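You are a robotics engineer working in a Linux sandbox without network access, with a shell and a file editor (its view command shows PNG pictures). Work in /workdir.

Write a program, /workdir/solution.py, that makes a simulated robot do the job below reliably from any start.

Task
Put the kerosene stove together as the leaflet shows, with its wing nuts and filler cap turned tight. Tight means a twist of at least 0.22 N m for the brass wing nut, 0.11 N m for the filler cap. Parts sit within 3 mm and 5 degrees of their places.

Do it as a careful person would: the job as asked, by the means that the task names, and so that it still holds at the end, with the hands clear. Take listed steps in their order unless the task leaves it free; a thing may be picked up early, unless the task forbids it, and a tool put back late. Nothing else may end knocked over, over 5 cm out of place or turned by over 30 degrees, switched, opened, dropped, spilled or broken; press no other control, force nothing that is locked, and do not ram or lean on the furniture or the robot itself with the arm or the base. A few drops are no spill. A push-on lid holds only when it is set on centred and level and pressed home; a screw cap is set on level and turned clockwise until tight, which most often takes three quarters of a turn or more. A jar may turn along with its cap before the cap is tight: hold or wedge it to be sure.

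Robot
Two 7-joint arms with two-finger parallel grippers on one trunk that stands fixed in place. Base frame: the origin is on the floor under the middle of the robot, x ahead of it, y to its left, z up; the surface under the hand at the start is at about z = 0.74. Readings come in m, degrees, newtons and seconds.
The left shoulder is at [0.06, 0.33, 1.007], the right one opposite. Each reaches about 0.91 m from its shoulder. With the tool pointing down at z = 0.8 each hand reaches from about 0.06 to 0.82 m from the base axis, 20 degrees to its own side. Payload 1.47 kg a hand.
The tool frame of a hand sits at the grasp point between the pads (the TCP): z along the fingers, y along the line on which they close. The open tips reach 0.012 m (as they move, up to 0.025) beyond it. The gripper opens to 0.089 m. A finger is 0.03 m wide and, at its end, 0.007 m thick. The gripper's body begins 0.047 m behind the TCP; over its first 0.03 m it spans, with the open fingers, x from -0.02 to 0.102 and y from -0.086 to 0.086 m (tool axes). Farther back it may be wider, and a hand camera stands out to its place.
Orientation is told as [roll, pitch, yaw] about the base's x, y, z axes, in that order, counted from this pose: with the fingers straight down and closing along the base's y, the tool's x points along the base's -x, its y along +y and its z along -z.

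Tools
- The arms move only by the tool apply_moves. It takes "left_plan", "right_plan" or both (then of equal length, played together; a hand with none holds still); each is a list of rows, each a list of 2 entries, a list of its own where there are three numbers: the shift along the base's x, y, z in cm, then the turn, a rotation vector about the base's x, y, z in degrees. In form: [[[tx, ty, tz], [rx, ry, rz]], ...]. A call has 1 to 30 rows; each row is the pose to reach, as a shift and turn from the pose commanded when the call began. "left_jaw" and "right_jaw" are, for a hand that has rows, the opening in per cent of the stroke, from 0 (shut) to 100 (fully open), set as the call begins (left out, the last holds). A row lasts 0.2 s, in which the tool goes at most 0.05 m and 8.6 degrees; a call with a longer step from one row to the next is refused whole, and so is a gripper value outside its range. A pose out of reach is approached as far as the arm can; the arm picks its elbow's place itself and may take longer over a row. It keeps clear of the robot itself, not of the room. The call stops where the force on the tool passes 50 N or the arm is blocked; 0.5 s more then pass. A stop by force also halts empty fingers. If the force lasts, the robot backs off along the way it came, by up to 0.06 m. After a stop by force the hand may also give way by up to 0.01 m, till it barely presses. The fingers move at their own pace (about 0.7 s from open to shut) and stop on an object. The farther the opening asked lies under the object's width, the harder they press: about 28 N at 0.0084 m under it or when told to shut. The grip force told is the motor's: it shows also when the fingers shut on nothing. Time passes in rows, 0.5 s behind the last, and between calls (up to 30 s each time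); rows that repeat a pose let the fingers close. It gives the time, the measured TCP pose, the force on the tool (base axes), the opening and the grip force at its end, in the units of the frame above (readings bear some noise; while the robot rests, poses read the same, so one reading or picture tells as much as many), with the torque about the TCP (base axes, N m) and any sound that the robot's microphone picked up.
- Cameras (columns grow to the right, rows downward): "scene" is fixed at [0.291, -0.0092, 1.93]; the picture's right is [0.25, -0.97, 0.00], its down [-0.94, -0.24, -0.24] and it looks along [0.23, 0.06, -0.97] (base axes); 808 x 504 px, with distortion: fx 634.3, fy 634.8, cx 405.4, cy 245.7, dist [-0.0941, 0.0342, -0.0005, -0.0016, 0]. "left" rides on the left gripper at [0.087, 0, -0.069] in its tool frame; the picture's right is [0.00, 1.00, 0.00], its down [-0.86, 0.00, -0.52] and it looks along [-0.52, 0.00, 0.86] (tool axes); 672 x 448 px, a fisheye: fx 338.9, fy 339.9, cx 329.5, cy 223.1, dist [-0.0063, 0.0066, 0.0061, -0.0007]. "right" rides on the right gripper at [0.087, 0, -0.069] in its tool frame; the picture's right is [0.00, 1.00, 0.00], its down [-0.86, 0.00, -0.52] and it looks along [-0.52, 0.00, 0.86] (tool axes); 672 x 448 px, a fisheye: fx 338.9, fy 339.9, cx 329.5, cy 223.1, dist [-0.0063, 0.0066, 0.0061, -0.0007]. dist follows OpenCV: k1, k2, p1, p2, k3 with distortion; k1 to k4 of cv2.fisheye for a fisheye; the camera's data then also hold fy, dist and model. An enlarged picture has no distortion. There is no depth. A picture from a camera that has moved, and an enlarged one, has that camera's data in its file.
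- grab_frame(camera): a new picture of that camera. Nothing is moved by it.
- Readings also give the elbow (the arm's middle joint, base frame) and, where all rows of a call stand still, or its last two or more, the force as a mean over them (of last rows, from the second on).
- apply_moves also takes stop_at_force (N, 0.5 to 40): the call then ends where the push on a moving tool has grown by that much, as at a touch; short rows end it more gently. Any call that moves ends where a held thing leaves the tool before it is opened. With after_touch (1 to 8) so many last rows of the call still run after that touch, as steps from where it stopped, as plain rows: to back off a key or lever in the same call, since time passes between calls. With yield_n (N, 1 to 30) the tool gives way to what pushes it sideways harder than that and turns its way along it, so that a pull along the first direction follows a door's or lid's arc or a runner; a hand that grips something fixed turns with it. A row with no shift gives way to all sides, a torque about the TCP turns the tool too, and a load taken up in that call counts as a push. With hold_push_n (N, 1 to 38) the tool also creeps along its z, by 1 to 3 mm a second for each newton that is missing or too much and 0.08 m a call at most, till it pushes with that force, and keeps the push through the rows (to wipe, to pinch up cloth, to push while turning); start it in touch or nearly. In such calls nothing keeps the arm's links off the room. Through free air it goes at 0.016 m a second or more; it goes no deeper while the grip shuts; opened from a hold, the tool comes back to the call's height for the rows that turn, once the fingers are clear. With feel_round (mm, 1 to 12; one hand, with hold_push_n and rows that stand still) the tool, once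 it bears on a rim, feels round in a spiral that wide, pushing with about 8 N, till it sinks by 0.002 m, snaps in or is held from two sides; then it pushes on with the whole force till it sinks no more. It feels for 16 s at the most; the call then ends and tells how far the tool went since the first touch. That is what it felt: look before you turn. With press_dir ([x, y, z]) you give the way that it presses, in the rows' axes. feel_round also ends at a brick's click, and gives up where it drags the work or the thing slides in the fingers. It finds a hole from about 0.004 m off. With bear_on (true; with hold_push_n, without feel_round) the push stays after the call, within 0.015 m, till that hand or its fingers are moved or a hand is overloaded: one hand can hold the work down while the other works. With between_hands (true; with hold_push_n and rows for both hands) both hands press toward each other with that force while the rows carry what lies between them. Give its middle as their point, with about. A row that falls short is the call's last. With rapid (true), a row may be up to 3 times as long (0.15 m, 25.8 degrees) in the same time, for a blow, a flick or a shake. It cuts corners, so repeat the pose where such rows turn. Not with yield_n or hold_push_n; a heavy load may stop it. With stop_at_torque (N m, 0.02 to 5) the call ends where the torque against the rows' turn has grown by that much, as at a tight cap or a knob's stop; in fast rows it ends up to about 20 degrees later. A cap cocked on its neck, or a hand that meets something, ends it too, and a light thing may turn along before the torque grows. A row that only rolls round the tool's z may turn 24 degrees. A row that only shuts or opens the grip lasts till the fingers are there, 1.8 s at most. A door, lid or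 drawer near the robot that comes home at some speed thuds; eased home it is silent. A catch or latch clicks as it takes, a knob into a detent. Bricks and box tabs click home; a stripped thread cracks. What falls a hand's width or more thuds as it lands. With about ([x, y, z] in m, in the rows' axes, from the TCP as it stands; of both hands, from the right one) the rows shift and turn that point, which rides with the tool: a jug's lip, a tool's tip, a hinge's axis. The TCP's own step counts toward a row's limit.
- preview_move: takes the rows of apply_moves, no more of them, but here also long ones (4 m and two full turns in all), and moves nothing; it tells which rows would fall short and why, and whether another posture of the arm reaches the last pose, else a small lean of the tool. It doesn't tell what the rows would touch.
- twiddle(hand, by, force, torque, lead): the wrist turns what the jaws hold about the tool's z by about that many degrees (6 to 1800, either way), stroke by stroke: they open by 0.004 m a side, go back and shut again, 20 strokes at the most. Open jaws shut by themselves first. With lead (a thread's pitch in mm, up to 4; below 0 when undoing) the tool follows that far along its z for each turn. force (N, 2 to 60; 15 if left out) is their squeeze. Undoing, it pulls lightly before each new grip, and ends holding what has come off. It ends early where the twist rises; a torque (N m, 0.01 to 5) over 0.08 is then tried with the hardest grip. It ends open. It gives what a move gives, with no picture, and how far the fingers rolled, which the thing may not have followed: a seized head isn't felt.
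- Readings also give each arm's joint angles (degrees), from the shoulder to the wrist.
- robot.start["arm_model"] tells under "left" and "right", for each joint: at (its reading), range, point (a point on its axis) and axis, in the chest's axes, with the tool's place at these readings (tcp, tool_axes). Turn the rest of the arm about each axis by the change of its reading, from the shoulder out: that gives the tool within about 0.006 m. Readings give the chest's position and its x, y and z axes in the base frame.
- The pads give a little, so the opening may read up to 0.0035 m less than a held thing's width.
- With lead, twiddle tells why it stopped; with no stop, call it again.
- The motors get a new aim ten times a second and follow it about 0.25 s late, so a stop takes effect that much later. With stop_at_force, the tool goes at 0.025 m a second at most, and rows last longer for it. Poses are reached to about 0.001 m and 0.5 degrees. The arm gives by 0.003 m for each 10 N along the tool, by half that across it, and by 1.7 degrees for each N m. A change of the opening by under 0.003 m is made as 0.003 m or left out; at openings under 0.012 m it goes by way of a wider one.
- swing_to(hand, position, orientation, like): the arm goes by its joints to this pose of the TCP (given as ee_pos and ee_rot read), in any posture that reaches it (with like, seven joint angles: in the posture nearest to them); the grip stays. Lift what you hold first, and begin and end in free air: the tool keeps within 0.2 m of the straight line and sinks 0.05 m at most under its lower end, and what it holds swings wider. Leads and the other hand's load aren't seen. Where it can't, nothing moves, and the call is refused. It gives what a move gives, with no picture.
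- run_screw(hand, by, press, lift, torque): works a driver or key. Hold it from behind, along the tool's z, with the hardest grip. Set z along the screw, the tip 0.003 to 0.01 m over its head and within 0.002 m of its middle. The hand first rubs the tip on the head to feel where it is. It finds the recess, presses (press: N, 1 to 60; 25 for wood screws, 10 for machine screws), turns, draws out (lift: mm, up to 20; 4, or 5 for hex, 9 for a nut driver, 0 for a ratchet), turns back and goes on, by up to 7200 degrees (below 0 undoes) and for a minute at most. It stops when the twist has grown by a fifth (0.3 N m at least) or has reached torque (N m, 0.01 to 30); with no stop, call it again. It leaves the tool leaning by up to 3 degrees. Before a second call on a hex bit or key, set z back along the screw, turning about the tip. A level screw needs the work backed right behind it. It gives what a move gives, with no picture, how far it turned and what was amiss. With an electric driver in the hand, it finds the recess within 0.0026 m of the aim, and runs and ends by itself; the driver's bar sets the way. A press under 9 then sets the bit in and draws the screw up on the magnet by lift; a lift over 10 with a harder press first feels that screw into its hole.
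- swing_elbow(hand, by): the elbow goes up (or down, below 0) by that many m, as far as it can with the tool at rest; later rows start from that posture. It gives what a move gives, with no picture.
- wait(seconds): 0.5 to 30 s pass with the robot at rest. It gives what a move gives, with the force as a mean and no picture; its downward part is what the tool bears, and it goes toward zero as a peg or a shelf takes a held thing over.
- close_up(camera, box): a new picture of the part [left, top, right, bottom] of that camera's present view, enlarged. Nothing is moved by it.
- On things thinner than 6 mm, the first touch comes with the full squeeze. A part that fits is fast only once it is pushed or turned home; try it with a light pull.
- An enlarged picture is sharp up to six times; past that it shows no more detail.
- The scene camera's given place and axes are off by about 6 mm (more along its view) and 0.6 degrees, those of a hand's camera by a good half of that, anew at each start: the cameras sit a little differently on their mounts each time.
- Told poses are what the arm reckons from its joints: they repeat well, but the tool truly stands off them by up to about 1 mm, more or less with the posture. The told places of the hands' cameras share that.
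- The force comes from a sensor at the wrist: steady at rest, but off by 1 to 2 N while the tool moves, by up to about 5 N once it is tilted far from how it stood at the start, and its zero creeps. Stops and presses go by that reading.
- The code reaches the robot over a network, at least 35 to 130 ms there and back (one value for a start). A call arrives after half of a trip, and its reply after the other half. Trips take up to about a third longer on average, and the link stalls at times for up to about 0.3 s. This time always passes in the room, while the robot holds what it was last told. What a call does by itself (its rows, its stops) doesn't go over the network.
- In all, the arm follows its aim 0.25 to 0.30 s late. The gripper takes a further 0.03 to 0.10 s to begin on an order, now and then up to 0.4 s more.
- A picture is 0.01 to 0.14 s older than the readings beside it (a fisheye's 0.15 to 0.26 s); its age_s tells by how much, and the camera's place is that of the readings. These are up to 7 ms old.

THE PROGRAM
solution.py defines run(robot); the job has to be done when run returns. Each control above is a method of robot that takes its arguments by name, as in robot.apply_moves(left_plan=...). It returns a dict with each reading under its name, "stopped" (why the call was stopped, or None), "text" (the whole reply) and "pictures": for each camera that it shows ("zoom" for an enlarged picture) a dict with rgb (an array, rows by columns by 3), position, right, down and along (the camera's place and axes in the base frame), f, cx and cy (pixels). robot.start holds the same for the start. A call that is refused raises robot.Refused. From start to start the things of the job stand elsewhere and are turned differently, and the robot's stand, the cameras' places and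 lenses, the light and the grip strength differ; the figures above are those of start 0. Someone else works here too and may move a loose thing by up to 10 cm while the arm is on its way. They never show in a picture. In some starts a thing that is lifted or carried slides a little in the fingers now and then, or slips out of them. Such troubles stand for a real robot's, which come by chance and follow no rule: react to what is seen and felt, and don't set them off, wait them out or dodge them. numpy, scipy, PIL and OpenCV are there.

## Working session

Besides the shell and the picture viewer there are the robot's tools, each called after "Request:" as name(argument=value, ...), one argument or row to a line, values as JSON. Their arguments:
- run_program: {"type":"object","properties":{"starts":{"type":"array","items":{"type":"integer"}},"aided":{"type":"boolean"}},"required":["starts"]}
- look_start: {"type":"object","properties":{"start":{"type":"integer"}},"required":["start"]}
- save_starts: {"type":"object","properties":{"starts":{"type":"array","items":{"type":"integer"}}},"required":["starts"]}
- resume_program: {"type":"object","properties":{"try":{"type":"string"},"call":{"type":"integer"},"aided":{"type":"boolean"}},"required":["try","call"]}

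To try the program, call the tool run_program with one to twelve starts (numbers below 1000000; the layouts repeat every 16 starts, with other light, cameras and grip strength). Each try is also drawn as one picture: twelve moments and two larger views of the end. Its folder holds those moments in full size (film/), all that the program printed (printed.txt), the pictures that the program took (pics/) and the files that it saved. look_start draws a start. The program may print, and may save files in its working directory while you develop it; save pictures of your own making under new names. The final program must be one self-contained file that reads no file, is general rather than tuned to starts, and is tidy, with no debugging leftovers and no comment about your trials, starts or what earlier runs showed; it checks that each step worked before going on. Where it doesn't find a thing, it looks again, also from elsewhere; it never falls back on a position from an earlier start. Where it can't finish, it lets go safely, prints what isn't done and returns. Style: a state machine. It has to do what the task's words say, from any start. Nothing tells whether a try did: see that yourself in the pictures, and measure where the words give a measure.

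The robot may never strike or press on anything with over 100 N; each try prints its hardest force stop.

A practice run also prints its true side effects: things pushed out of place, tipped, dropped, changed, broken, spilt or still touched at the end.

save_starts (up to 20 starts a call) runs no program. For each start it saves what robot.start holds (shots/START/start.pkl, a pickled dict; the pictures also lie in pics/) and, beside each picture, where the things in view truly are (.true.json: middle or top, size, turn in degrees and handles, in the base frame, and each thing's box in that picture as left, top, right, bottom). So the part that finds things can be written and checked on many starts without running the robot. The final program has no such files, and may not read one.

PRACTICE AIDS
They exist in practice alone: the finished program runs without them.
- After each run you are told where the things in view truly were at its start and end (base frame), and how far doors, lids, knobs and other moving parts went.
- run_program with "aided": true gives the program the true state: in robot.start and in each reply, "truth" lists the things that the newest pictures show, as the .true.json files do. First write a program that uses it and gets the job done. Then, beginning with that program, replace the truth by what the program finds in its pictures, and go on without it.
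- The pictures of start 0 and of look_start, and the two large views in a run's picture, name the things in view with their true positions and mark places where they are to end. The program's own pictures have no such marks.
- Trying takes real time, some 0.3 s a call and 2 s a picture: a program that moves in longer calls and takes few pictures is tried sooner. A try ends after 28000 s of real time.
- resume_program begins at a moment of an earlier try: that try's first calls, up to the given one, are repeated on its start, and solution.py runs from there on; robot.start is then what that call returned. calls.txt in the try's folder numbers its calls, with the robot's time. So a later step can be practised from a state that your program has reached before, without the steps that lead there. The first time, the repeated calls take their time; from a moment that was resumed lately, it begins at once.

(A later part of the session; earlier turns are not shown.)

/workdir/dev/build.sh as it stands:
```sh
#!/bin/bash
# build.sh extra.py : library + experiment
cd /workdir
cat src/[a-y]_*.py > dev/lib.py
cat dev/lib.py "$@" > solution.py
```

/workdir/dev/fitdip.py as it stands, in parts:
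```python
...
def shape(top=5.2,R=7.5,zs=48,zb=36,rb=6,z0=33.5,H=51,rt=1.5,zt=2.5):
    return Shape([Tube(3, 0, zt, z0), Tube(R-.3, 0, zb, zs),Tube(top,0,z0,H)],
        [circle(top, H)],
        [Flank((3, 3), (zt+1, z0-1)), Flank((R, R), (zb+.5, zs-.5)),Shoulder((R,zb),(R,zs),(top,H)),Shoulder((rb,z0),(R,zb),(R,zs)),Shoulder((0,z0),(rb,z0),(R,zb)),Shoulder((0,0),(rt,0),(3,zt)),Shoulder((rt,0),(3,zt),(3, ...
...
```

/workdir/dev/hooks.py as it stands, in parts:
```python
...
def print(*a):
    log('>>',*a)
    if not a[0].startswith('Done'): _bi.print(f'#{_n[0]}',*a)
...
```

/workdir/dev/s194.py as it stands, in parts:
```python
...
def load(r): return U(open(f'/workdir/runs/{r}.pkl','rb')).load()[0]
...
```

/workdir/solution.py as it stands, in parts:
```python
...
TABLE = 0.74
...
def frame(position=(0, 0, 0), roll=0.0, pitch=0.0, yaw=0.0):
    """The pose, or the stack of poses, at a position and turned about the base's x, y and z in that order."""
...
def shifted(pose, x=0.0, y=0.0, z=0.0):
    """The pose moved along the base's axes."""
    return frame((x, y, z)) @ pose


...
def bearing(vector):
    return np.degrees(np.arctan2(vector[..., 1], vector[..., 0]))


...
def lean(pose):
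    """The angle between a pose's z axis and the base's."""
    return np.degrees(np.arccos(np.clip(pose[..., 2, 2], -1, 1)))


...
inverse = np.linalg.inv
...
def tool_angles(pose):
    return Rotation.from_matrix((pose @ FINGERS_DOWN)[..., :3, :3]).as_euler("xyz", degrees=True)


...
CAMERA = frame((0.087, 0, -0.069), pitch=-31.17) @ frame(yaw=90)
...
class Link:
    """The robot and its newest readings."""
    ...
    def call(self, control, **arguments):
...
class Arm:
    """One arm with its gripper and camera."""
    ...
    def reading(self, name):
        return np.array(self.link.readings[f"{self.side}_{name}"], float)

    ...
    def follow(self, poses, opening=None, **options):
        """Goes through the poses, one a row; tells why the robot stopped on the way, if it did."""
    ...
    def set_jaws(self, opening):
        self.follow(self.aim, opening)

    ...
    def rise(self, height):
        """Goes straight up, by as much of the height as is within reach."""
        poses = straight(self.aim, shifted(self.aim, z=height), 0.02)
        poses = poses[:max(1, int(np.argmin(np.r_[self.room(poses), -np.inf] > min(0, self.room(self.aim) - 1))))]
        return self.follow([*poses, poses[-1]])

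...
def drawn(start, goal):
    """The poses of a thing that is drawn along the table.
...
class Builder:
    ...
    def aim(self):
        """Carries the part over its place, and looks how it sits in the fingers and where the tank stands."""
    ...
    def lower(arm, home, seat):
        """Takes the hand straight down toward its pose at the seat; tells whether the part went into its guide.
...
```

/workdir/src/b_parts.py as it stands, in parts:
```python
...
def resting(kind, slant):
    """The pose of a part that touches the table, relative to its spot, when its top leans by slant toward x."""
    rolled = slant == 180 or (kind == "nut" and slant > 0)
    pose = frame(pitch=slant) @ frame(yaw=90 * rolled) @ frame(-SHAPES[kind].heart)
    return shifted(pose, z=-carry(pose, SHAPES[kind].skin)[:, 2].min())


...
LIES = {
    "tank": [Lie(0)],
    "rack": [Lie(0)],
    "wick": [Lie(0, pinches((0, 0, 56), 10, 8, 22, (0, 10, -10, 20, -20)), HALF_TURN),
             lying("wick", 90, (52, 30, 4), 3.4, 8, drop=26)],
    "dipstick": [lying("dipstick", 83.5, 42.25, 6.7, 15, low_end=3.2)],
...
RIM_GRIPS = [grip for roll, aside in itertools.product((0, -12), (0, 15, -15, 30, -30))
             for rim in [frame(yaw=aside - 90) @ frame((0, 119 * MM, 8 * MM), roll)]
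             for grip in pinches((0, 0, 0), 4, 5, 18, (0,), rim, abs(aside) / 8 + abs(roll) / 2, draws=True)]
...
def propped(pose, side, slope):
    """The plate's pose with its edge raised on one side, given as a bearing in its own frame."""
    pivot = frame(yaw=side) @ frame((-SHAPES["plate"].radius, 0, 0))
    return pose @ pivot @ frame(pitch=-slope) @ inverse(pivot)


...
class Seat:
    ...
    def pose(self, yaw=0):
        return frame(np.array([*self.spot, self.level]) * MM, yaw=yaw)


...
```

```bash
cd /workdir && grep -n "def propped" -A 6 src/*.py; grep -n "lift" src/b_parts.py | head -5; cat > dev/exp_199.py <<'E'

def run(robot):
    import json
    link=Link(robot); link.readings.setdefault('pictures',{})
    link.call('grab_frame',camera='left'); arm=Arm(link,'left')
    def shot(n):
        cv2.imwrite(f'q{n:02d}.jpg',robot.grab_frame(camera='left')['pictures']['left']['rgb'][...,::-1])
    p=json.load(open('/workdir/runs/083_start199/pics/466_left.json')); c=frame(p['position']); c[:3,:3]=Rotation.from_matrix(np.array([p['right'],p['down'],p['along']]).T).as_matrix()
    end=shifted(c@inverse(CAMERA),z=-RIM_GRIPS[0].lift)
    plate=frame((.698,.352,TABLE-0.0005))@resting('plate',LIES['plate'][0].slant)
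    held=inverse(arm.pose)@plate; last=end@held; goal=propped(last,bearing(last[2]),-0.6)
    print(arm.pose[:3,3],tool_angles(arm.pose),arm.opening,end[:3,3],tool_angles(end),lean(plate),lean(goal),goal[:3,3])
    poses=drawn(arm.aim@held,goal)@inverse(held); print(len(poses)); shot(0)
    for i in range(0,len(poses),3):
        s=arm.follow(poses[i:i+3],stop_at_force=25); shot(i//3+1)
        print(i,arm.reading('ee_pos'),arm.reading('ft_force'),arm.reading('wrist_torque'),arm.opening,s,[l for l in link.readings['text'].splitlines() if 'sound' in l.lower() or 'heard' in l.lower()])
    arm.set_jaws(RIM_GRIPS[0].opening); shot(20); print(arm.reading('ft_force')); arm.rise(.095); shot(21)
E
dev/build.sh dev/exp_199.py; python -c "
import solution as s; print([l.slant for l in s.LIES['plate']], s.RIM_GRIPS[0].lift, s.resting('plate',0))"
```

```text
src/b_parts.py:263:def propped(pose, side, slope):
src/b_parts.py-264-    """The plate's pose with its edge raised on one side, given as a bearing in its own frame."""
src/b_parts.py-265-    pivot = frame(yaw=side) @ frame((-SHAPES["plate"].radius, 0, 0))
src/b_parts.py-266-    return pose @ pivot @ frame(pitch=-slope) @ inverse(pivot)
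src/b_parts.py-267-
src/b_parts.py-268-
src/b_parts.py-269-@functools.cache
112:    The hand comes down from lift above, with the jaws at opening, goes the last bit, thrust, along its fingers,
120:    lift: float = 0.095
275:            for grip in pinches((0, 0, height), depth, width, width + 20, pitches, base, lift=0.13, draws=True)
[0, 7.7] 0.095 [[1. 0. 0. 0.]
 [0. 1. 0. 0.]
 [0. 0. 1. 0.]
 [0. 0. 0. 1.]]
```

Request:
resume_program(
  try="083_start199",
  call=419,
)

```text
start 199: the program ran to its end; ended at 859 s after 24 calls; force stops 0; side effects: none; picture: runs/084_start199/film.png
truly, at the start (base frame, m): stove tank middle [0.625, 0.05, 0.845], turned -90.0 degrees; stove wick middle [0.503, 0.401, 0.778], turned -91.0 degrees; stove wick middle [0.502, 0.369, 0.778], turned -91.0 degrees; stove wick middle [0.502, 0.337, 0.778], turned -91.0 degrees; stove wick middle [0.501, 0.305, 0.778], turned -91.0 degrees; stove wick middle [0.5, 0.273, 0.778], turned -91.0 degrees; stove wick middle [0.499, 0.241, 0.778], turned -91.0 degrees; fuel dipstick middle [0.424, 0.472, 0.746], turned -138.0 degrees; narrow flame sleeve middle [0.773, -0.458, 0.774], turned 50.0 degrees; flame spreader middle [0.593, -0.445, 0.754], turned -96.0 degrees; wide flame sleeve middle [0.515, -0.323, 0.779], turned 160.0 degrees; stove chimney middle [0.503, -0.15, 0.782], turned -90.0 degrees; stove top plate middle [0.698, 0.352, 0.746], turned 163.0 degrees; pan ring middle [0.705, -0.215, 0.76], turned -80.0 degrees; brass wing nut middle [0.428, 0.177, 0.749], turned 95.0 degrees; brass wing nut middle [0.473, 0.127, 0.749], turned -39.0 degrees
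truly, at the end (base frame, m): stove tank middle [0.568, 0.051, 0.845], turned -85.0 degrees; fuel dipstick middle [0.622, -0.026, 0.825], turned 140.0 degrees; narrow flame sleeve middle [0.568, 0.051, 0.872], turned 26.0 degrees; flame spreader middle [0.568, 0.051, 0.912], turned 90.0 degrees; wide flame sleeve middle [0.568, 0.05, 0.877], turned -121.0 degrees; stove chimney middle [0.567, 0.05, 0.88], turned 5.0 degrees; stove top plate middle [0.629, 0.357, 0.762], turned 165.0 degrees; pan ring middle [0.705, -0.215, 0.76], turned -80.0 degrees; brass wing nut middle [0.428, 0.177, 0.749], turned 95.0 degrees; brass wing nut middle [0.421, 0.255, 0.749], turned -120.0 degrees; brass wing nut middle [0.433, -0.092, 0.749], turned -150.0 degrees; filler cap middle [0.475, 0.042, 0.811], turned -130.0 degrees; wick block middle [0.496, 0.311, 0.755], turned -90.0 degrees
[0.5783 0.3549 0.7688] [ 3.00000000e-01 -1.27222187e-14 -9.16000000e+01] 0.0047 [0.51323676 0.35562758 0.80407219] [-8.20196809e+00  8.80332098e-02 -9.16642463e+01] 0.0 7.902420494531916 [0.62711041 0.35283615 0.75614402]
25
0 [0.5809 0.3549 0.7856] [-0.5  0.2 -1.2] [-0.03 -0.22  0.01] 0.0043 None []
3 [0.5848 0.3547 0.8031] [ 0.5  0.3 -1.3] [-0.06 -0.13  0.02] 0.0043 None []
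6 [0.5836 0.3548 0.814 ] [ 0.8  0.2 -1.2] [-0.01 -0.11  0.03] 0.0043 None []
9 [0.5693 0.3552 0.8137] [ 0.3  0.  -1.1] [-0.04 -0.18 -0.02] 0.0043 None []
12 [0.554  0.3553 0.8141] [ 0.4  0.3 -1.1] [-0.06 -0.17  0.01] 0.0043 None []
15 [0.5404 0.3557 0.8139] [ 0.5  0.1 -1.6] [-0.01 -0.11  0.01] 0.0043 None []
18 [0.5255 0.3554 0.8141] [ 0.5  0.2 -1.2] [-0.01 -0.14  0.02] 0.0043 None []
21 [0.5141 0.3558 0.809 ] [ 0.1  0.  -1.5] [-0.01 -0.15  0.02] 0.0043 None []
24 [0.5135 0.3561 0.8041] [-0.1  0.3 -0.9] [-0.08 -0.13  0.  ] 0.0043 None []
[ 0.2  0.2 -0.6]
```

```bash
cd /workdir && dev/build.sh && cmp solution.py bak/solution_083.py && echo restored; python - <<'E'
import cv2,numpy as np,glob
fs=sorted(glob.glob('runs/084_start199/q*.jpg')); a=[cv2.resize(cv2.imread(f),(384,256)) for f in fs]
while len(a)%4: a.append(0*a[0])
cv2.imwrite('v/q199.jpg',np.vstack([np.hstack(a[i:i+4]) for i in range(0,len(a),4)]))
E
```

```text
restored
```

View /workdir/v/q199.jpg

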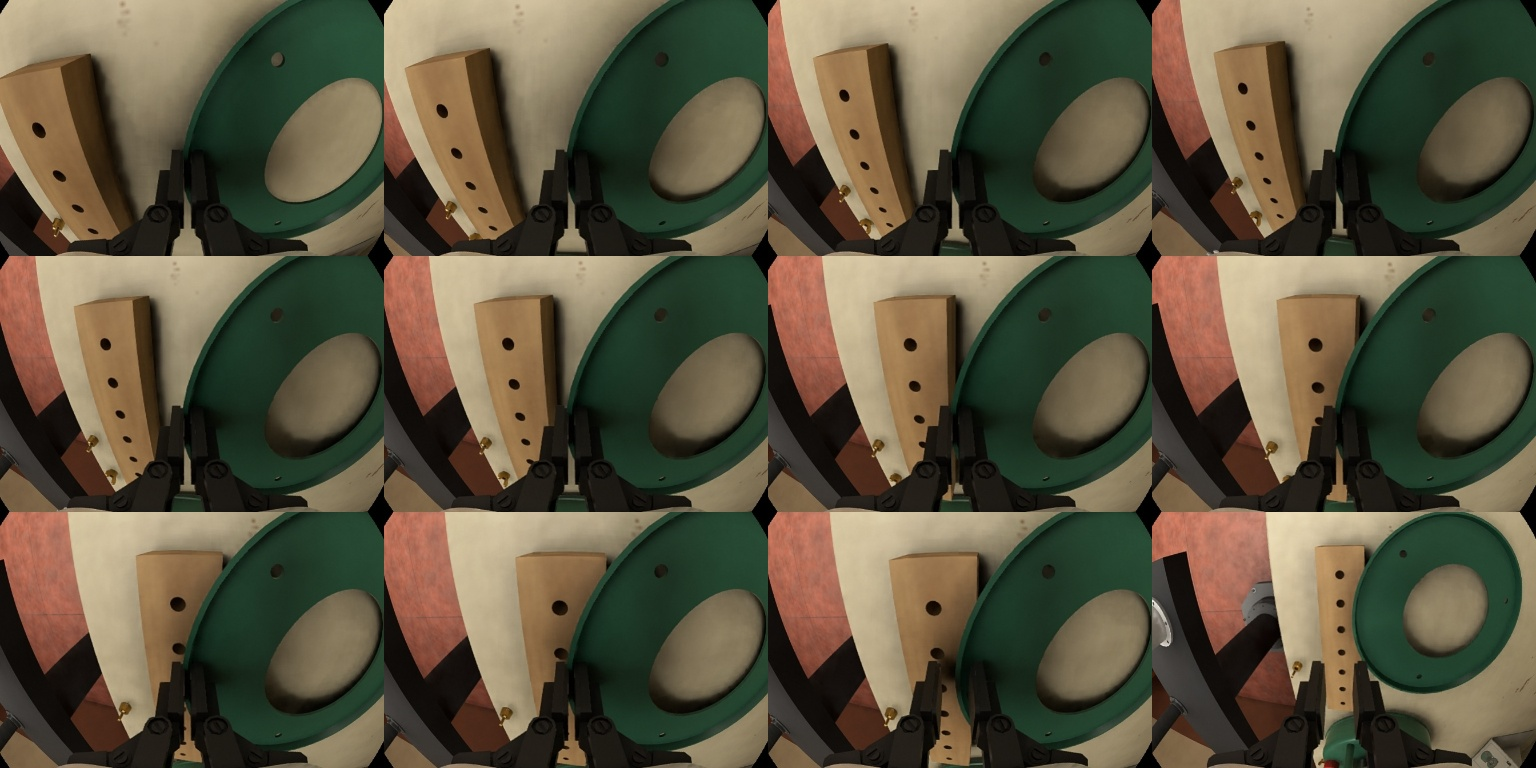

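Request:
run_program(
  starts=[207,208,209,210,211,212],
)

```text
start 207: the program ran to its end; ended at 1464 s after 710 calls; force stops 0; side effects: none; picture: runs/085_start207/film.png
truly, at the start (base frame, m): stove tank middle [0.555, 0.1, 0.845], turned -94.0 degrees; stove wick middle [0.375, 0.454, 0.778], turned -90.0 degrees; stove wick middle [0.375, 0.422, 0.778], turned -90.0 degrees; stove wick middle [0.375, 0.39, 0.778], turned -90.0 degrees; stove wick middle [0.375, 0.358, 0.778], turned -90.0 degrees; stove wick middle [0.375, 0.326, 0.778], turned -90.0 degrees; stove wick middle [0.374, 0.294, 0.778], turned -90.0 degrees; fuel dipstick middle [0.318, 0.053, 0.746], turned -107.0 degrees; narrow flame sleeve middle [0.542, -0.413, 0.774], turned 172.0 degrees; flame spreader middle [0.427, -0.222, 0.754], turned 98.0 degrees; wide flame sleeve middle [0.42, -0.347, 0.779], turned -128.0 degrees; stove chimney middle [0.403, -0.1, 0.782], turned -90.0 degrees; stove top plate middle [0.579, 0.407, 0.746], turned -68.0 degrees; pan ring middle [0.594, -0.148, 0.76], turned -92.0 degrees; brass wing nut middle [0.36, 0.183, 0.749], turned -176.0 degrees; brass wing nut middle [0.312, 0.343, 0.749], turned 98.0 degrees
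truly, at the end (base frame, m): stove tank middle [0.555, 0.099, 0.845], turned -94.0 degrees; stove wick middle [0.583, 0.081, 0.83], turned -154.0 degrees; stove wick middle [0.585, 0.114, 0.83], turned -154.0 degrees; stove wick middle [0.557, 0.133, 0.83], turned 86.0 degrees; stove wick middle [0.526, 0.118, 0.83], turned -34.0 degrees; fuel dipstick middle [0.596, 0.015, 0.825], turned 174.0 degrees; narrow flame sleeve middle [0.555, 0.099, 0.872], turned 79.0 degrees; flame spreader middle [0.554, 0.099, 0.912], turned 110.0 degrees; wide flame sleeve middle [0.556, 0.099, 0.877], turned -176.0 degrees; stove chimney middle [0.555, 0.099, 0.88], turned -63.0 degrees; stove top plate middle [0.556, 0.099, 0.936], turned 146.0 degrees; pan ring middle [0.564, 0.094, 0.946], turned -40.0 degrees; brass wing nut middle [0.512, 0.185, 0.942], turned -81.0 degrees; brass wing nut middle [0.502, 0.02, 0.942], turned 37.0 degrees; brass wing nut middle [0.651, 0.093, 0.942], turned -171.0 degrees; filler cap middle [0.462, 0.105, 0.811], turned -82.0 degrees
Done: wick.
Done: wick.
Done: wick.
Done: wick.
Done: wick.
Done: wick.
Done: dipstick.
Done: cap.
Done: narrow sleeve.
Done: spreader.
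Done: wide sleeve.
Done: chimney.
Done: plate.
Done: nut.
Done: nut.
Done: nut.
Done: pan ring.
The stove is put together.

start 208: the program ran to its end; ended at 1498 s after 729 calls; force stops 0; side effects: none; picture: runs/085_start208/film.png
truly, at the start (base frame, m): stove tank middle [0.564, 0.18, 0.845], turned -74.0 degrees; stove wick middle [0.374, 0.5, 0.778], turned -93.0 degrees; stove wick middle [0.372, 0.468, 0.778], turned -93.0 degrees; stove wick middle [0.371, 0.436, 0.778], turned -93.0 degrees; stove wick middle [0.369, 0.404, 0.778], turned -93.0 degrees; stove wick middle [0.368, 0.372, 0.778], turned -93.0 degrees; stove wick middle [0.366, 0.34, 0.778], turned -93.0 degrees; fuel dipstick middle [0.347, 0.596, 0.746], turned -128.0 degrees; narrow flame sleeve middle [0.434, -0.197, 0.774], turned -118.0 degrees; flame spreader middle [0.531, -0.257, 0.754], turned 176.0 degrees; wide flame sleeve middle [0.505, -0.381, 0.779], turned 106.0 degrees; stove chimney middle [0.384, -0.048, 0.782], turned -88.0 degrees; stove top plate middle [0.565, 0.492, 0.746], turned 102.0 degrees; pan ring middle [0.605, -0.1, 0.76], turned -84.0 degrees; brass wing nut middle [0.392, 0.222, 0.749], turned -74.0 degrees; brass wing nut middle [0.366, 0.089, 0.749], turned -141.0 degrees
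truly, at the end (base frame, m): stove tank middle [0.564, 0.181, 0.845], turned -74.0 degrees; stove wick middle [0.573, 0.148, 0.83], turned -74.0 degrees; stove wick middle [0.531, 0.189, 0.83], turned -44.0 degrees; stove wick middle [0.54, 0.156, 0.83], turned 166.0 degrees; fuel dipstick middle [0.631, 0.115, 0.825], turned -179.0 degrees; narrow flame sleeve middle [0.565, 0.18, 0.872], turned 168.0 degrees; flame spreader middle [0.565, 0.18, 0.912], turned -49.0 degrees; wide flame sleeve middle [0.564, 0.181, 0.877], turned -72.0 degrees; stove chimney middle [0.565, 0.181, 0.88], turned -148.0 degrees; stove top plate middle [0.565, 0.181, 0.936], turned -74.0 degrees; pan ring middle [0.556, 0.18, 0.946], turned -166.0 degrees; brass wing nut middle [0.656, 0.207, 0.942], turned 180.0 degrees; brass wing nut middle [0.54, 0.088, 0.942], turned 48.0 degrees; brass wing nut middle [0.495, 0.248, 0.942], turned 101.0 degrees; filler cap middle [0.475, 0.155, 0.811], turned 108.0 degrees; wick block middle [0.369, 0.41, 0.755], turned -92.0 degrees
Done: wick.
Done: wick.
Done: wick.
Done: wick.
Done: wick.
Done: wick.
Done: dipstick.
Done: cap.
Done: narrow sleeve.
Done: spreader.
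Done: wide sleeve.
Done: chimney.
Done: plate.
Done: nut.
Done: nut.
Done: nut.
Done: pan ring.
The stove is put together.

start 209: the program ran to its end; ended at 1608 s after 754 calls; force stops 0; side effects: none; picture: runs/085_start209/film.png
truly, at the start (base frame, m): stove tank middle [0.411, 0.009, 0.845], turned -88.0 degrees; stove wick middle [0.299, 0.357, 0.778], turned -89.0 degrees; stove wick middle [0.299, 0.325, 0.778], turned -89.0 degrees; stove wick middle [0.299, 0.293, 0.778], turned -89.0 degrees; stove wick middle [0.3, 0.261, 0.778], turned -89.0 degrees; stove wick middle [0.3, 0.229, 0.778], turned -89.0 degrees; stove wick middle [0.3, 0.197, 0.778], turned -89.0 degrees; fuel dipstick middle [0.233, 0.414, 0.746], turned -82.0 degrees; narrow flame sleeve middle [0.406, -0.406, 0.774], turned 67.0 degrees; flame spreader middle [0.501, -0.43, 0.754], turned 51.0 degrees; wide flame sleeve middle [0.284, -0.437, 0.779], turned -92.0 degrees; stove chimney middle [0.301, -0.273, 0.782], turned -112.0 degrees; stove top plate middle [0.553, 0.31, 0.746], turned -166.0 degrees; pan ring middle [0.518, -0.229, 0.76], turned -84.0 degrees; brass wing nut middle [0.301, 0.428, 0.749], turned -2.0 degrees; brass wing nut middle [0.243, 0.109, 0.749], turned -87.0 degrees
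truly, at the end (base frame, m): stove tank middle [0.41, 0.009, 0.845], turned -89.0 degrees; stove wick middle [0.409, 0.043, 0.83], turned -101.0 degrees; stove wick middle [0.381, -0.009, 0.83], turned -148.0 degrees; fuel dipstick middle [0.459, -0.072, 0.825], turned -103.0 degrees; narrow flame sleeve middle [0.411, 0.008, 0.872], turned 9.0 degrees; flame spreader middle [0.411, 0.008, 0.912], turned 82.0 degrees; wide flame sleeve middle [0.41, 0.009, 0.877], turned -46.0 degrees; stove chimney middle [0.41, 0.008, 0.88], turned 8.0 degrees; stove top plate middle [0.409, 0.008, 0.936], turned 151.0 degrees; pan ring middle [0.406, 0.001, 0.946], turned -107.0 degrees; brass wing nut middle [0.364, -0.075, 0.942], turned -137.0 degrees; brass wing nut middle [0.36, 0.091, 0.942], turned -75.0 degrees; brass wing nut middle [0.506, 0.011, 0.942], turned -15.0 degrees; filler cap middle [0.317, 0.007, 0.811], turned 25.0 degrees; wick block middle [0.299, 0.267, 0.755], turned -89.0 degrees
Done: wick.
Done: wick.
Done: wick.
Done: wick.
Done: wick.
Done: wick.
Done: dipstick.
Done: cap.
Done: narrow sleeve.
Done: spreader.
Done: wide sleeve.
Done: chimney.
Setback: the left hand was stopped on its way (stopped in row 10 (left hand): the held thing left the tool; the commanded pose is now the measured one).
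Done: plate.
Done: nut.
Done: nut.
Done: nut.
Done: pan ring.
The stove is put together.

start 210: the program ran to its end; ended at 1493 s after 714 calls; force stops 0; side effects: none; picture: runs/085_start210/film.png
truly, at the start (base frame, m): stove tank middle [0.638, 0.076, 0.845], turned 178.0 degrees; stove wick middle [0.441, 0.343, 0.778], turned -89.0 degrees; stove wick middle [0.441, 0.311, 0.778], turned -89.0 degrees; stove wick middle [0.442, 0.279, 0.778], turned -89.0 degrees; stove wick middle [0.443, 0.247, 0.778], turned -89.0 degrees; stove wick middle [0.443, 0.215, 0.778], turned -89.0 degrees; stove wick middle [0.444, 0.183, 0.778], turned -89.0 degrees; fuel dipstick middle [0.36, 0.344, 0.745], turned 79.0 degrees; narrow flame sleeve middle [0.561, -0.472, 0.774], turned 175.0 degrees; flame spreader middle [0.659, -0.42, 0.754], turned 173.0 degrees; wide flame sleeve middle [0.469, -0.336, 0.779], turned 19.0 degrees; stove chimney middle [0.42, -0.188, 0.782], turned 166.0 degrees; stove top plate middle [0.711, 0.405, 0.746], turned -116.0 degrees; pan ring middle [0.651, -0.251, 0.76], turned 6.0 degrees; brass wing nut middle [0.409, 0.017, 0.749], turned 39.0 degrees; brass wing nut middle [0.483, 0.007, 0.749], turned -67.0 degrees
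truly, at the end (base frame, m): stove tank middle [0.617, 0.107, 0.845], turned -176.0 degrees; stove wick middle [0.636, 0.079, 0.83], turned 115.0 degrees; stove wick middle [0.651, 0.109, 0.83], turned -149.0 degrees; stove wick middle [0.632, 0.137, 0.83], turned -108.0 degrees; stove wick middle [0.597, 0.135, 0.83], turned -40.0 degrees; fuel dipstick middle [0.538, 0.055, 0.825], turned 109.0 degrees; flame spreader middle [0.617, 0.107, 0.912], turned -78.0 degrees; wide flame sleeve middle [0.617, 0.107, 0.877], turned 7.0 degrees; stove chimney middle [0.616, 0.106, 0.88], turned -69.0 degrees; stove top plate middle [0.616, 0.107, 0.936], turned -176.0 degrees; pan ring middle [0.608, 0.11, 0.946], turned 166.0 degrees; brass wing nut middle [0.53, 0.149, 0.942], turned 137.0 degrees; brass wing nut middle [0.623, 0.011, 0.942], turned 53.0 degrees; brass wing nut middle [0.696, 0.161, 0.942], turned 12.0 degrees; filler cap middle [0.61, 0.2, 0.811], turned -39.0 degrees
Done: wick.
Done: wick.
Done: wick.
Done: wick.
Done: wick.
Done: wick.
Done: dipstick.
Done: cap.
Done: narrow sleeve.
Done: spreader.
Done: wide sleeve.
Done: chimney.
Setback: the fingers didn't close on the nut as they should.
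The nut stands elsewhere now.
Done: plate.
Done: nut.
Done: nut.
Done: nut.
Done: pan ring.
The stove is put together.

start 211: the program ran to its end; ended at 1663 s after 797 calls; force stops 0; side effects: none; picture: runs/085_start211/film.png
truly, at the start (base frame, m): stove tank middle [0.725, 0.15, 0.845], turned -90.0 degrees; stove wick middle [0.571, 0.518, 0.778], turned -80.0 degrees; stove wick middle [0.577, 0.487, 0.778], turned -80.0 degrees; stove wick middle [0.583, 0.455, 0.778], turned -80.0 degrees; stove wick middle [0.588, 0.424, 0.778], turned -80.0 degrees; stove wick middle [0.594, 0.392, 0.778], turned -80.0 degrees; stove wick middle [0.6, 0.361, 0.778], turned -80.0 degrees; fuel dipstick middle [0.707, 0.34, 0.746], turned -172.0 degrees; narrow flame sleeve middle [0.627, -0.342, 0.774], turned 107.0 degrees; flame spreader middle [0.779, -0.343, 0.754], turned 126.0 degrees; wide flame sleeve middle [0.614, -0.222, 0.779], turned 15.0 degrees; stove chimney middle [0.607, -0.067, 0.782], turned -82.0 degrees; stove top plate middle [0.787, 0.519, 0.746], turned -178.0 degrees; pan ring middle [0.814, -0.117, 0.76], turned -94.0 degrees; brass wing nut middle [0.84, 0.329, 0.749], turned -114.0 degrees; brass wing nut middle [0.558, 0.276, 0.749], turned -145.0 degrees
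truly, at the end (base frame, m): stove tank middle [0.6, 0.159, 0.845], turned -91.0 degrees; stove wick middle [0.599, 0.125, 0.83], turned -90.0 degrees; stove wick middle [0.629, 0.141, 0.83], turned 162.0 degrees; stove wick middle [0.629, 0.175, 0.83], turned 32.0 degrees; stove wick middle [0.601, 0.193, 0.83], turned -92.0 degrees; stove wick middle [0.571, 0.177, 0.83], turned 148.0 degrees; stove wick middle [0.57, 0.143, 0.83], turned 44.0 degrees; fuel dipstick middle [0.645, 0.076, 0.825], turned 164.0 degrees; narrow flame sleeve middle [0.601, 0.159, 0.872], turned -119.0 degrees; flame spreader middle [0.6, 0.159, 0.912], turned 140.0 degrees; wide flame sleeve middle [0.6, 0.159, 0.877], turned 116.0 degrees; stove chimney middle [0.6, 0.159, 0.88], turned -82.0 degrees; stove top plate middle [0.601, 0.158, 0.936], turned -91.0 degrees; pan ring middle [0.608, 0.153, 0.946], turned -37.0 degrees; brass wing nut middle [0.696, 0.157, 0.942], turned -130.0 degrees; brass wing nut middle [0.554, 0.243, 0.942], turned -140.0 degrees
Setback: the right hand was stopped on its way (stopped in row 23 (right hand): the held thing left the tool; the commanded pose is now the measured one).
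Done: wick.
Done: wick.
Done: wick.
Done: wick.
Done: wick.
Done: wick.
Done: dipstick.
The pan ring stands elsewhere now.
Done: cap.
Done: narrow sleeve.
Done: spreader.
Done: wide sleeve.
Done: chimney.
Done: plate.
Done: nut.
Done: nut.
Done: nut.
Done: pan ring.
The stove is put together.

start 212: the program ran to its end; ended at 1639 s after 778 calls; force stops 0; side effects: none; picture: runs/085_start212/film.png
truly, at the start (base frame, m): stove tank middle [0.498, 0.05, 0.845], turned -94.0 degrees; stove wick middle [0.341, 0.406, 0.778], turned -88.0 degrees; stove wick middle [0.342, 0.374, 0.778], turned -88.0 degrees; stove wick middle [0.343, 0.342, 0.778], turned -88.0 degrees; stove wick middle [0.344, 0.31, 0.778], turned -88.0 degrees; stove wick middle [0.345, 0.278, 0.778], turned -88.0 degrees; stove wick middle [0.346, 0.246, 0.778], turned -88.0 degrees; fuel dipstick middle [0.312, 0.467, 0.746], turned 71.0 degrees; narrow flame sleeve middle [0.463, -0.431, 0.774], turned 41.0 degrees; flame spreader middle [0.551, -0.403, 0.754], turned 112.0 degrees; wide flame sleeve middle [0.342, -0.399, 0.779], turned 42.0 degrees; stove chimney middle [0.335, -0.161, 0.782], turned -95.0 degrees; stove top plate middle [0.583, 0.352, 0.746], turned -77.0 degrees; pan ring middle [0.552, -0.216, 0.76], turned -95.0 degrees; brass wing nut middle [0.409, 0.457, 0.749], turned -62.0 degrees; brass wing nut middle [0.33, 0.099, 0.749], turned 156.0 degrees
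truly, at the end (base frame, m): stove tank middle [0.498, 0.05, 0.845], turned -94.0 degrees; stove wick middle [0.496, 0.016, 0.83], turned 89.0 degrees; stove wick middle [0.526, 0.031, 0.83], turned 139.0 degrees; stove wick middle [0.529, 0.065, 0.83], turned -153.0 degrees; stove wick middle [0.5, 0.084, 0.83], turned 71.0 degrees; fuel dipstick middle [0.54, -0.035, 0.825], turned 177.0 degrees; narrow flame sleeve middle [0.499, 0.05, 0.872], turned -22.0 degrees; flame spreader middle [0.499, 0.051, 0.912], turned -165.0 degrees; wide flame sleeve middle [0.498, 0.05, 0.877], turned 10.0 degrees; stove chimney middle [0.499, 0.05, 0.88], turned -128.0 degrees; stove top plate middle [0.498, 0.048, 0.936], turned -93.0 degrees; pan ring middle [0.504, 0.043, 0.946], turned -39.0 degrees; brass wing nut middle [0.456, 0.136, 0.942], turned 100.0 degrees; brass wing nut middle [0.594, 0.044, 0.942], turned 156.0 degrees; brass wing nut middle [0.445, -0.03, 0.942], turned -141.0 degrees; filler cap middle [0.405, 0.056, 0.811], turned -120.0 degrees
Done: wick.
Done: wick.
Done: wick.
Done: wick.
Done: wick.
Done: wick.
Done: dipstick.
Done: cap.
Done: narrow sleeve.
Done: spreader.
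Done: wide sleeve.
Done: chimney.
Done: plate.
Done: nut.
Setback: the left hand was stopped on its way (stopped in row 9 (left hand): the held thing left the tool; the commanded pose is now the measured one).
Done: nut.
Done: nut.
Done: pan ring.
The stove is put together.
```

```bash
cd /workdir && cmp solution.py runs/085_start212/solution.py && cmp solution.py runs/083_start197/solution.py && echo same; awk 'length>120' solution.py; grep -n "open(\|imwrite\|imread\|pickle\|truth\|/workdir" solution.py; grep -n "^import\|^from" solution.py; grep -n -i "#.*\(trial\|start [0-9]\|run [0-9]\|debug\|todo\)" solution.py; wc -l solution.py; python - <<'E'
import cv2,numpy as np,glob,json
T={197:(.482,.057),198:(.59,.128),199:(.568,.051),200:(.505,.015),201:(.575,.2),202:(.564,.116),203:(.603,.17),204:(.544,.228),205:(.571,.058),206:(.611,.215),207:(.555,.099),208:(.564,.181),209:(.41,.009),210:(.617,.107),211:(.6,.159),212:(.498,.05)}
a=[]
for s,p in T.items():
    d=f"runs/{'083' if s<207 else '085'}_start{s}/"; c=json.load(open(d+'pics/000_scene.json')); im=cv2.imread(sorted(glob.glob(d+'film/*.png'))[-1])
    im=cv2.resize(im,cv2.imread(d+'pics/000_scene.png').shape[1::-1]); q=np.array([*p,.92])-c['position']
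    u,v=(c['f']*(q@c[k])/(q@c['along'])+c[o] for k,o in(('right','cx'),('down','cy')))
    x=cv2.resize(cv2.getRectSubPix(im,(170,170),(float(u),float(v))),(330,330),interpolation=cv2.INTER_CUBIC); cv2.putText(x,str(s),(5,22),0,.7,(255,255,255),2); a.append(x)
cv2.imwrite('v/ends.jpg',np.vstack([np.hstack(a[i:i+4]) for i in range(0,16,4)]))
E
```

```text
same
7:import copy
8:import contextlib
9:import functools
10:import itertools
11:import math
12:from dataclasses import dataclass, replace
13:from enum import Enum
15:import cv2
16:import numpy as np
17:from scipy.spatial.transform import Rotation
2663 solution.py
```

View /workdir/v/ends.jpg

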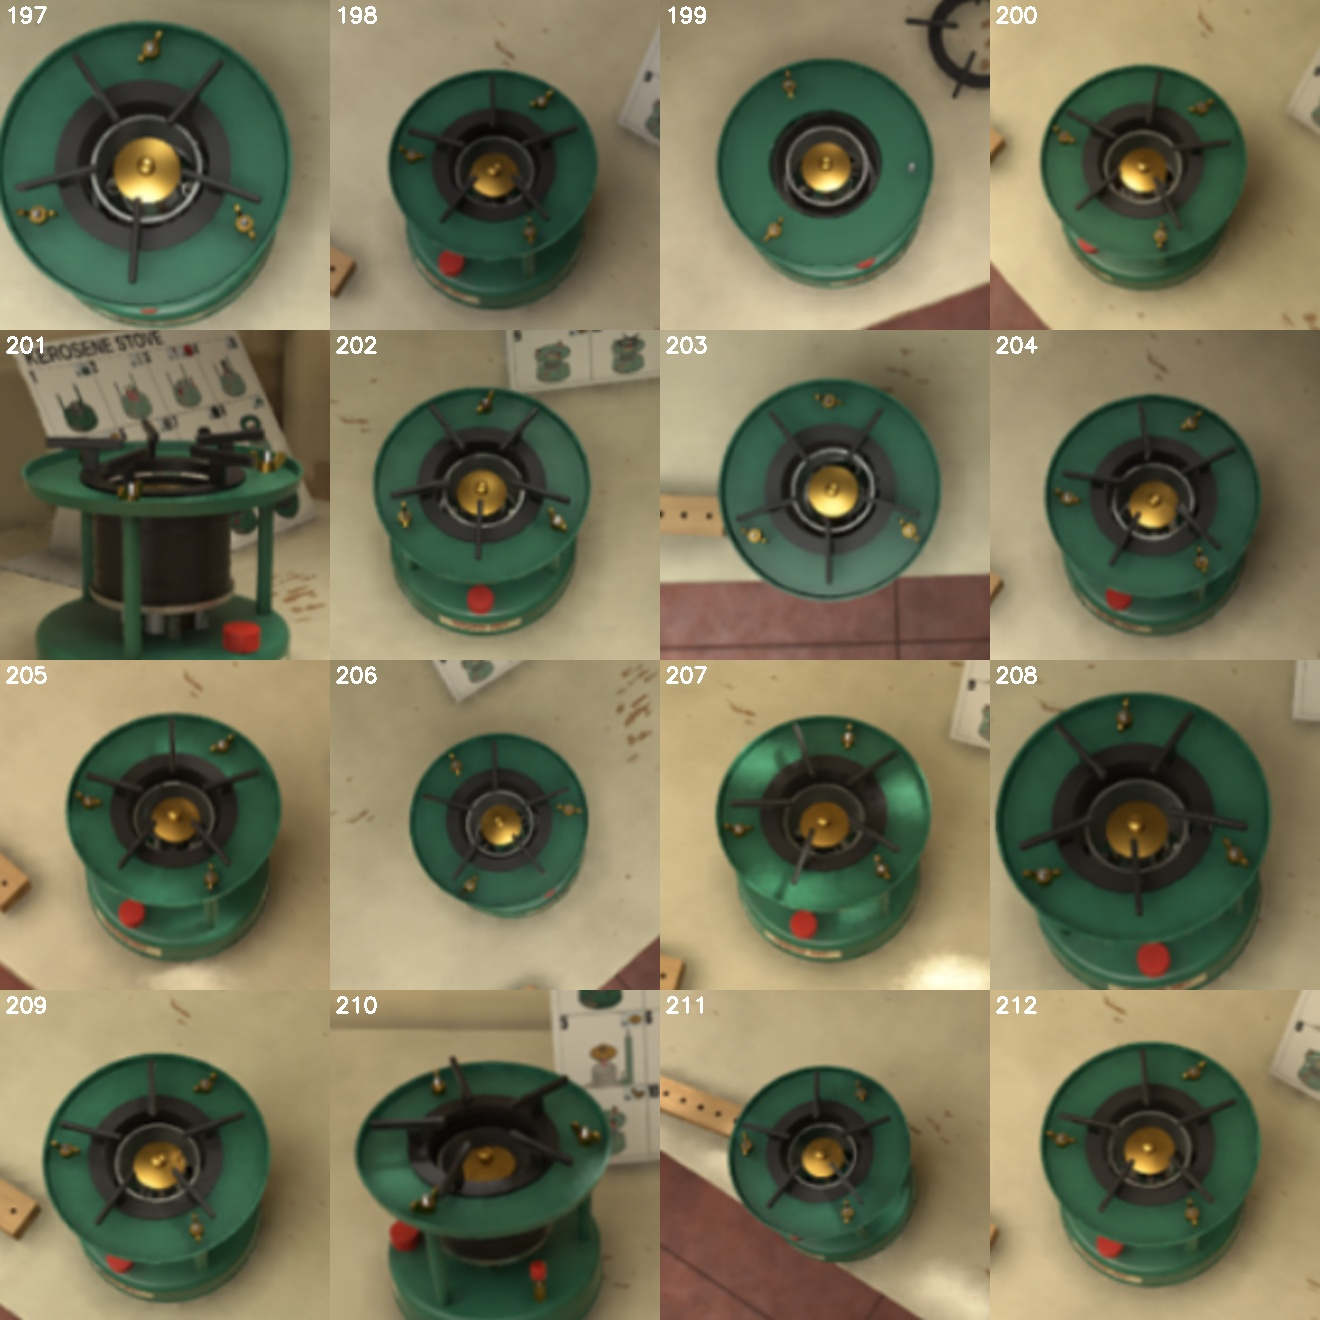

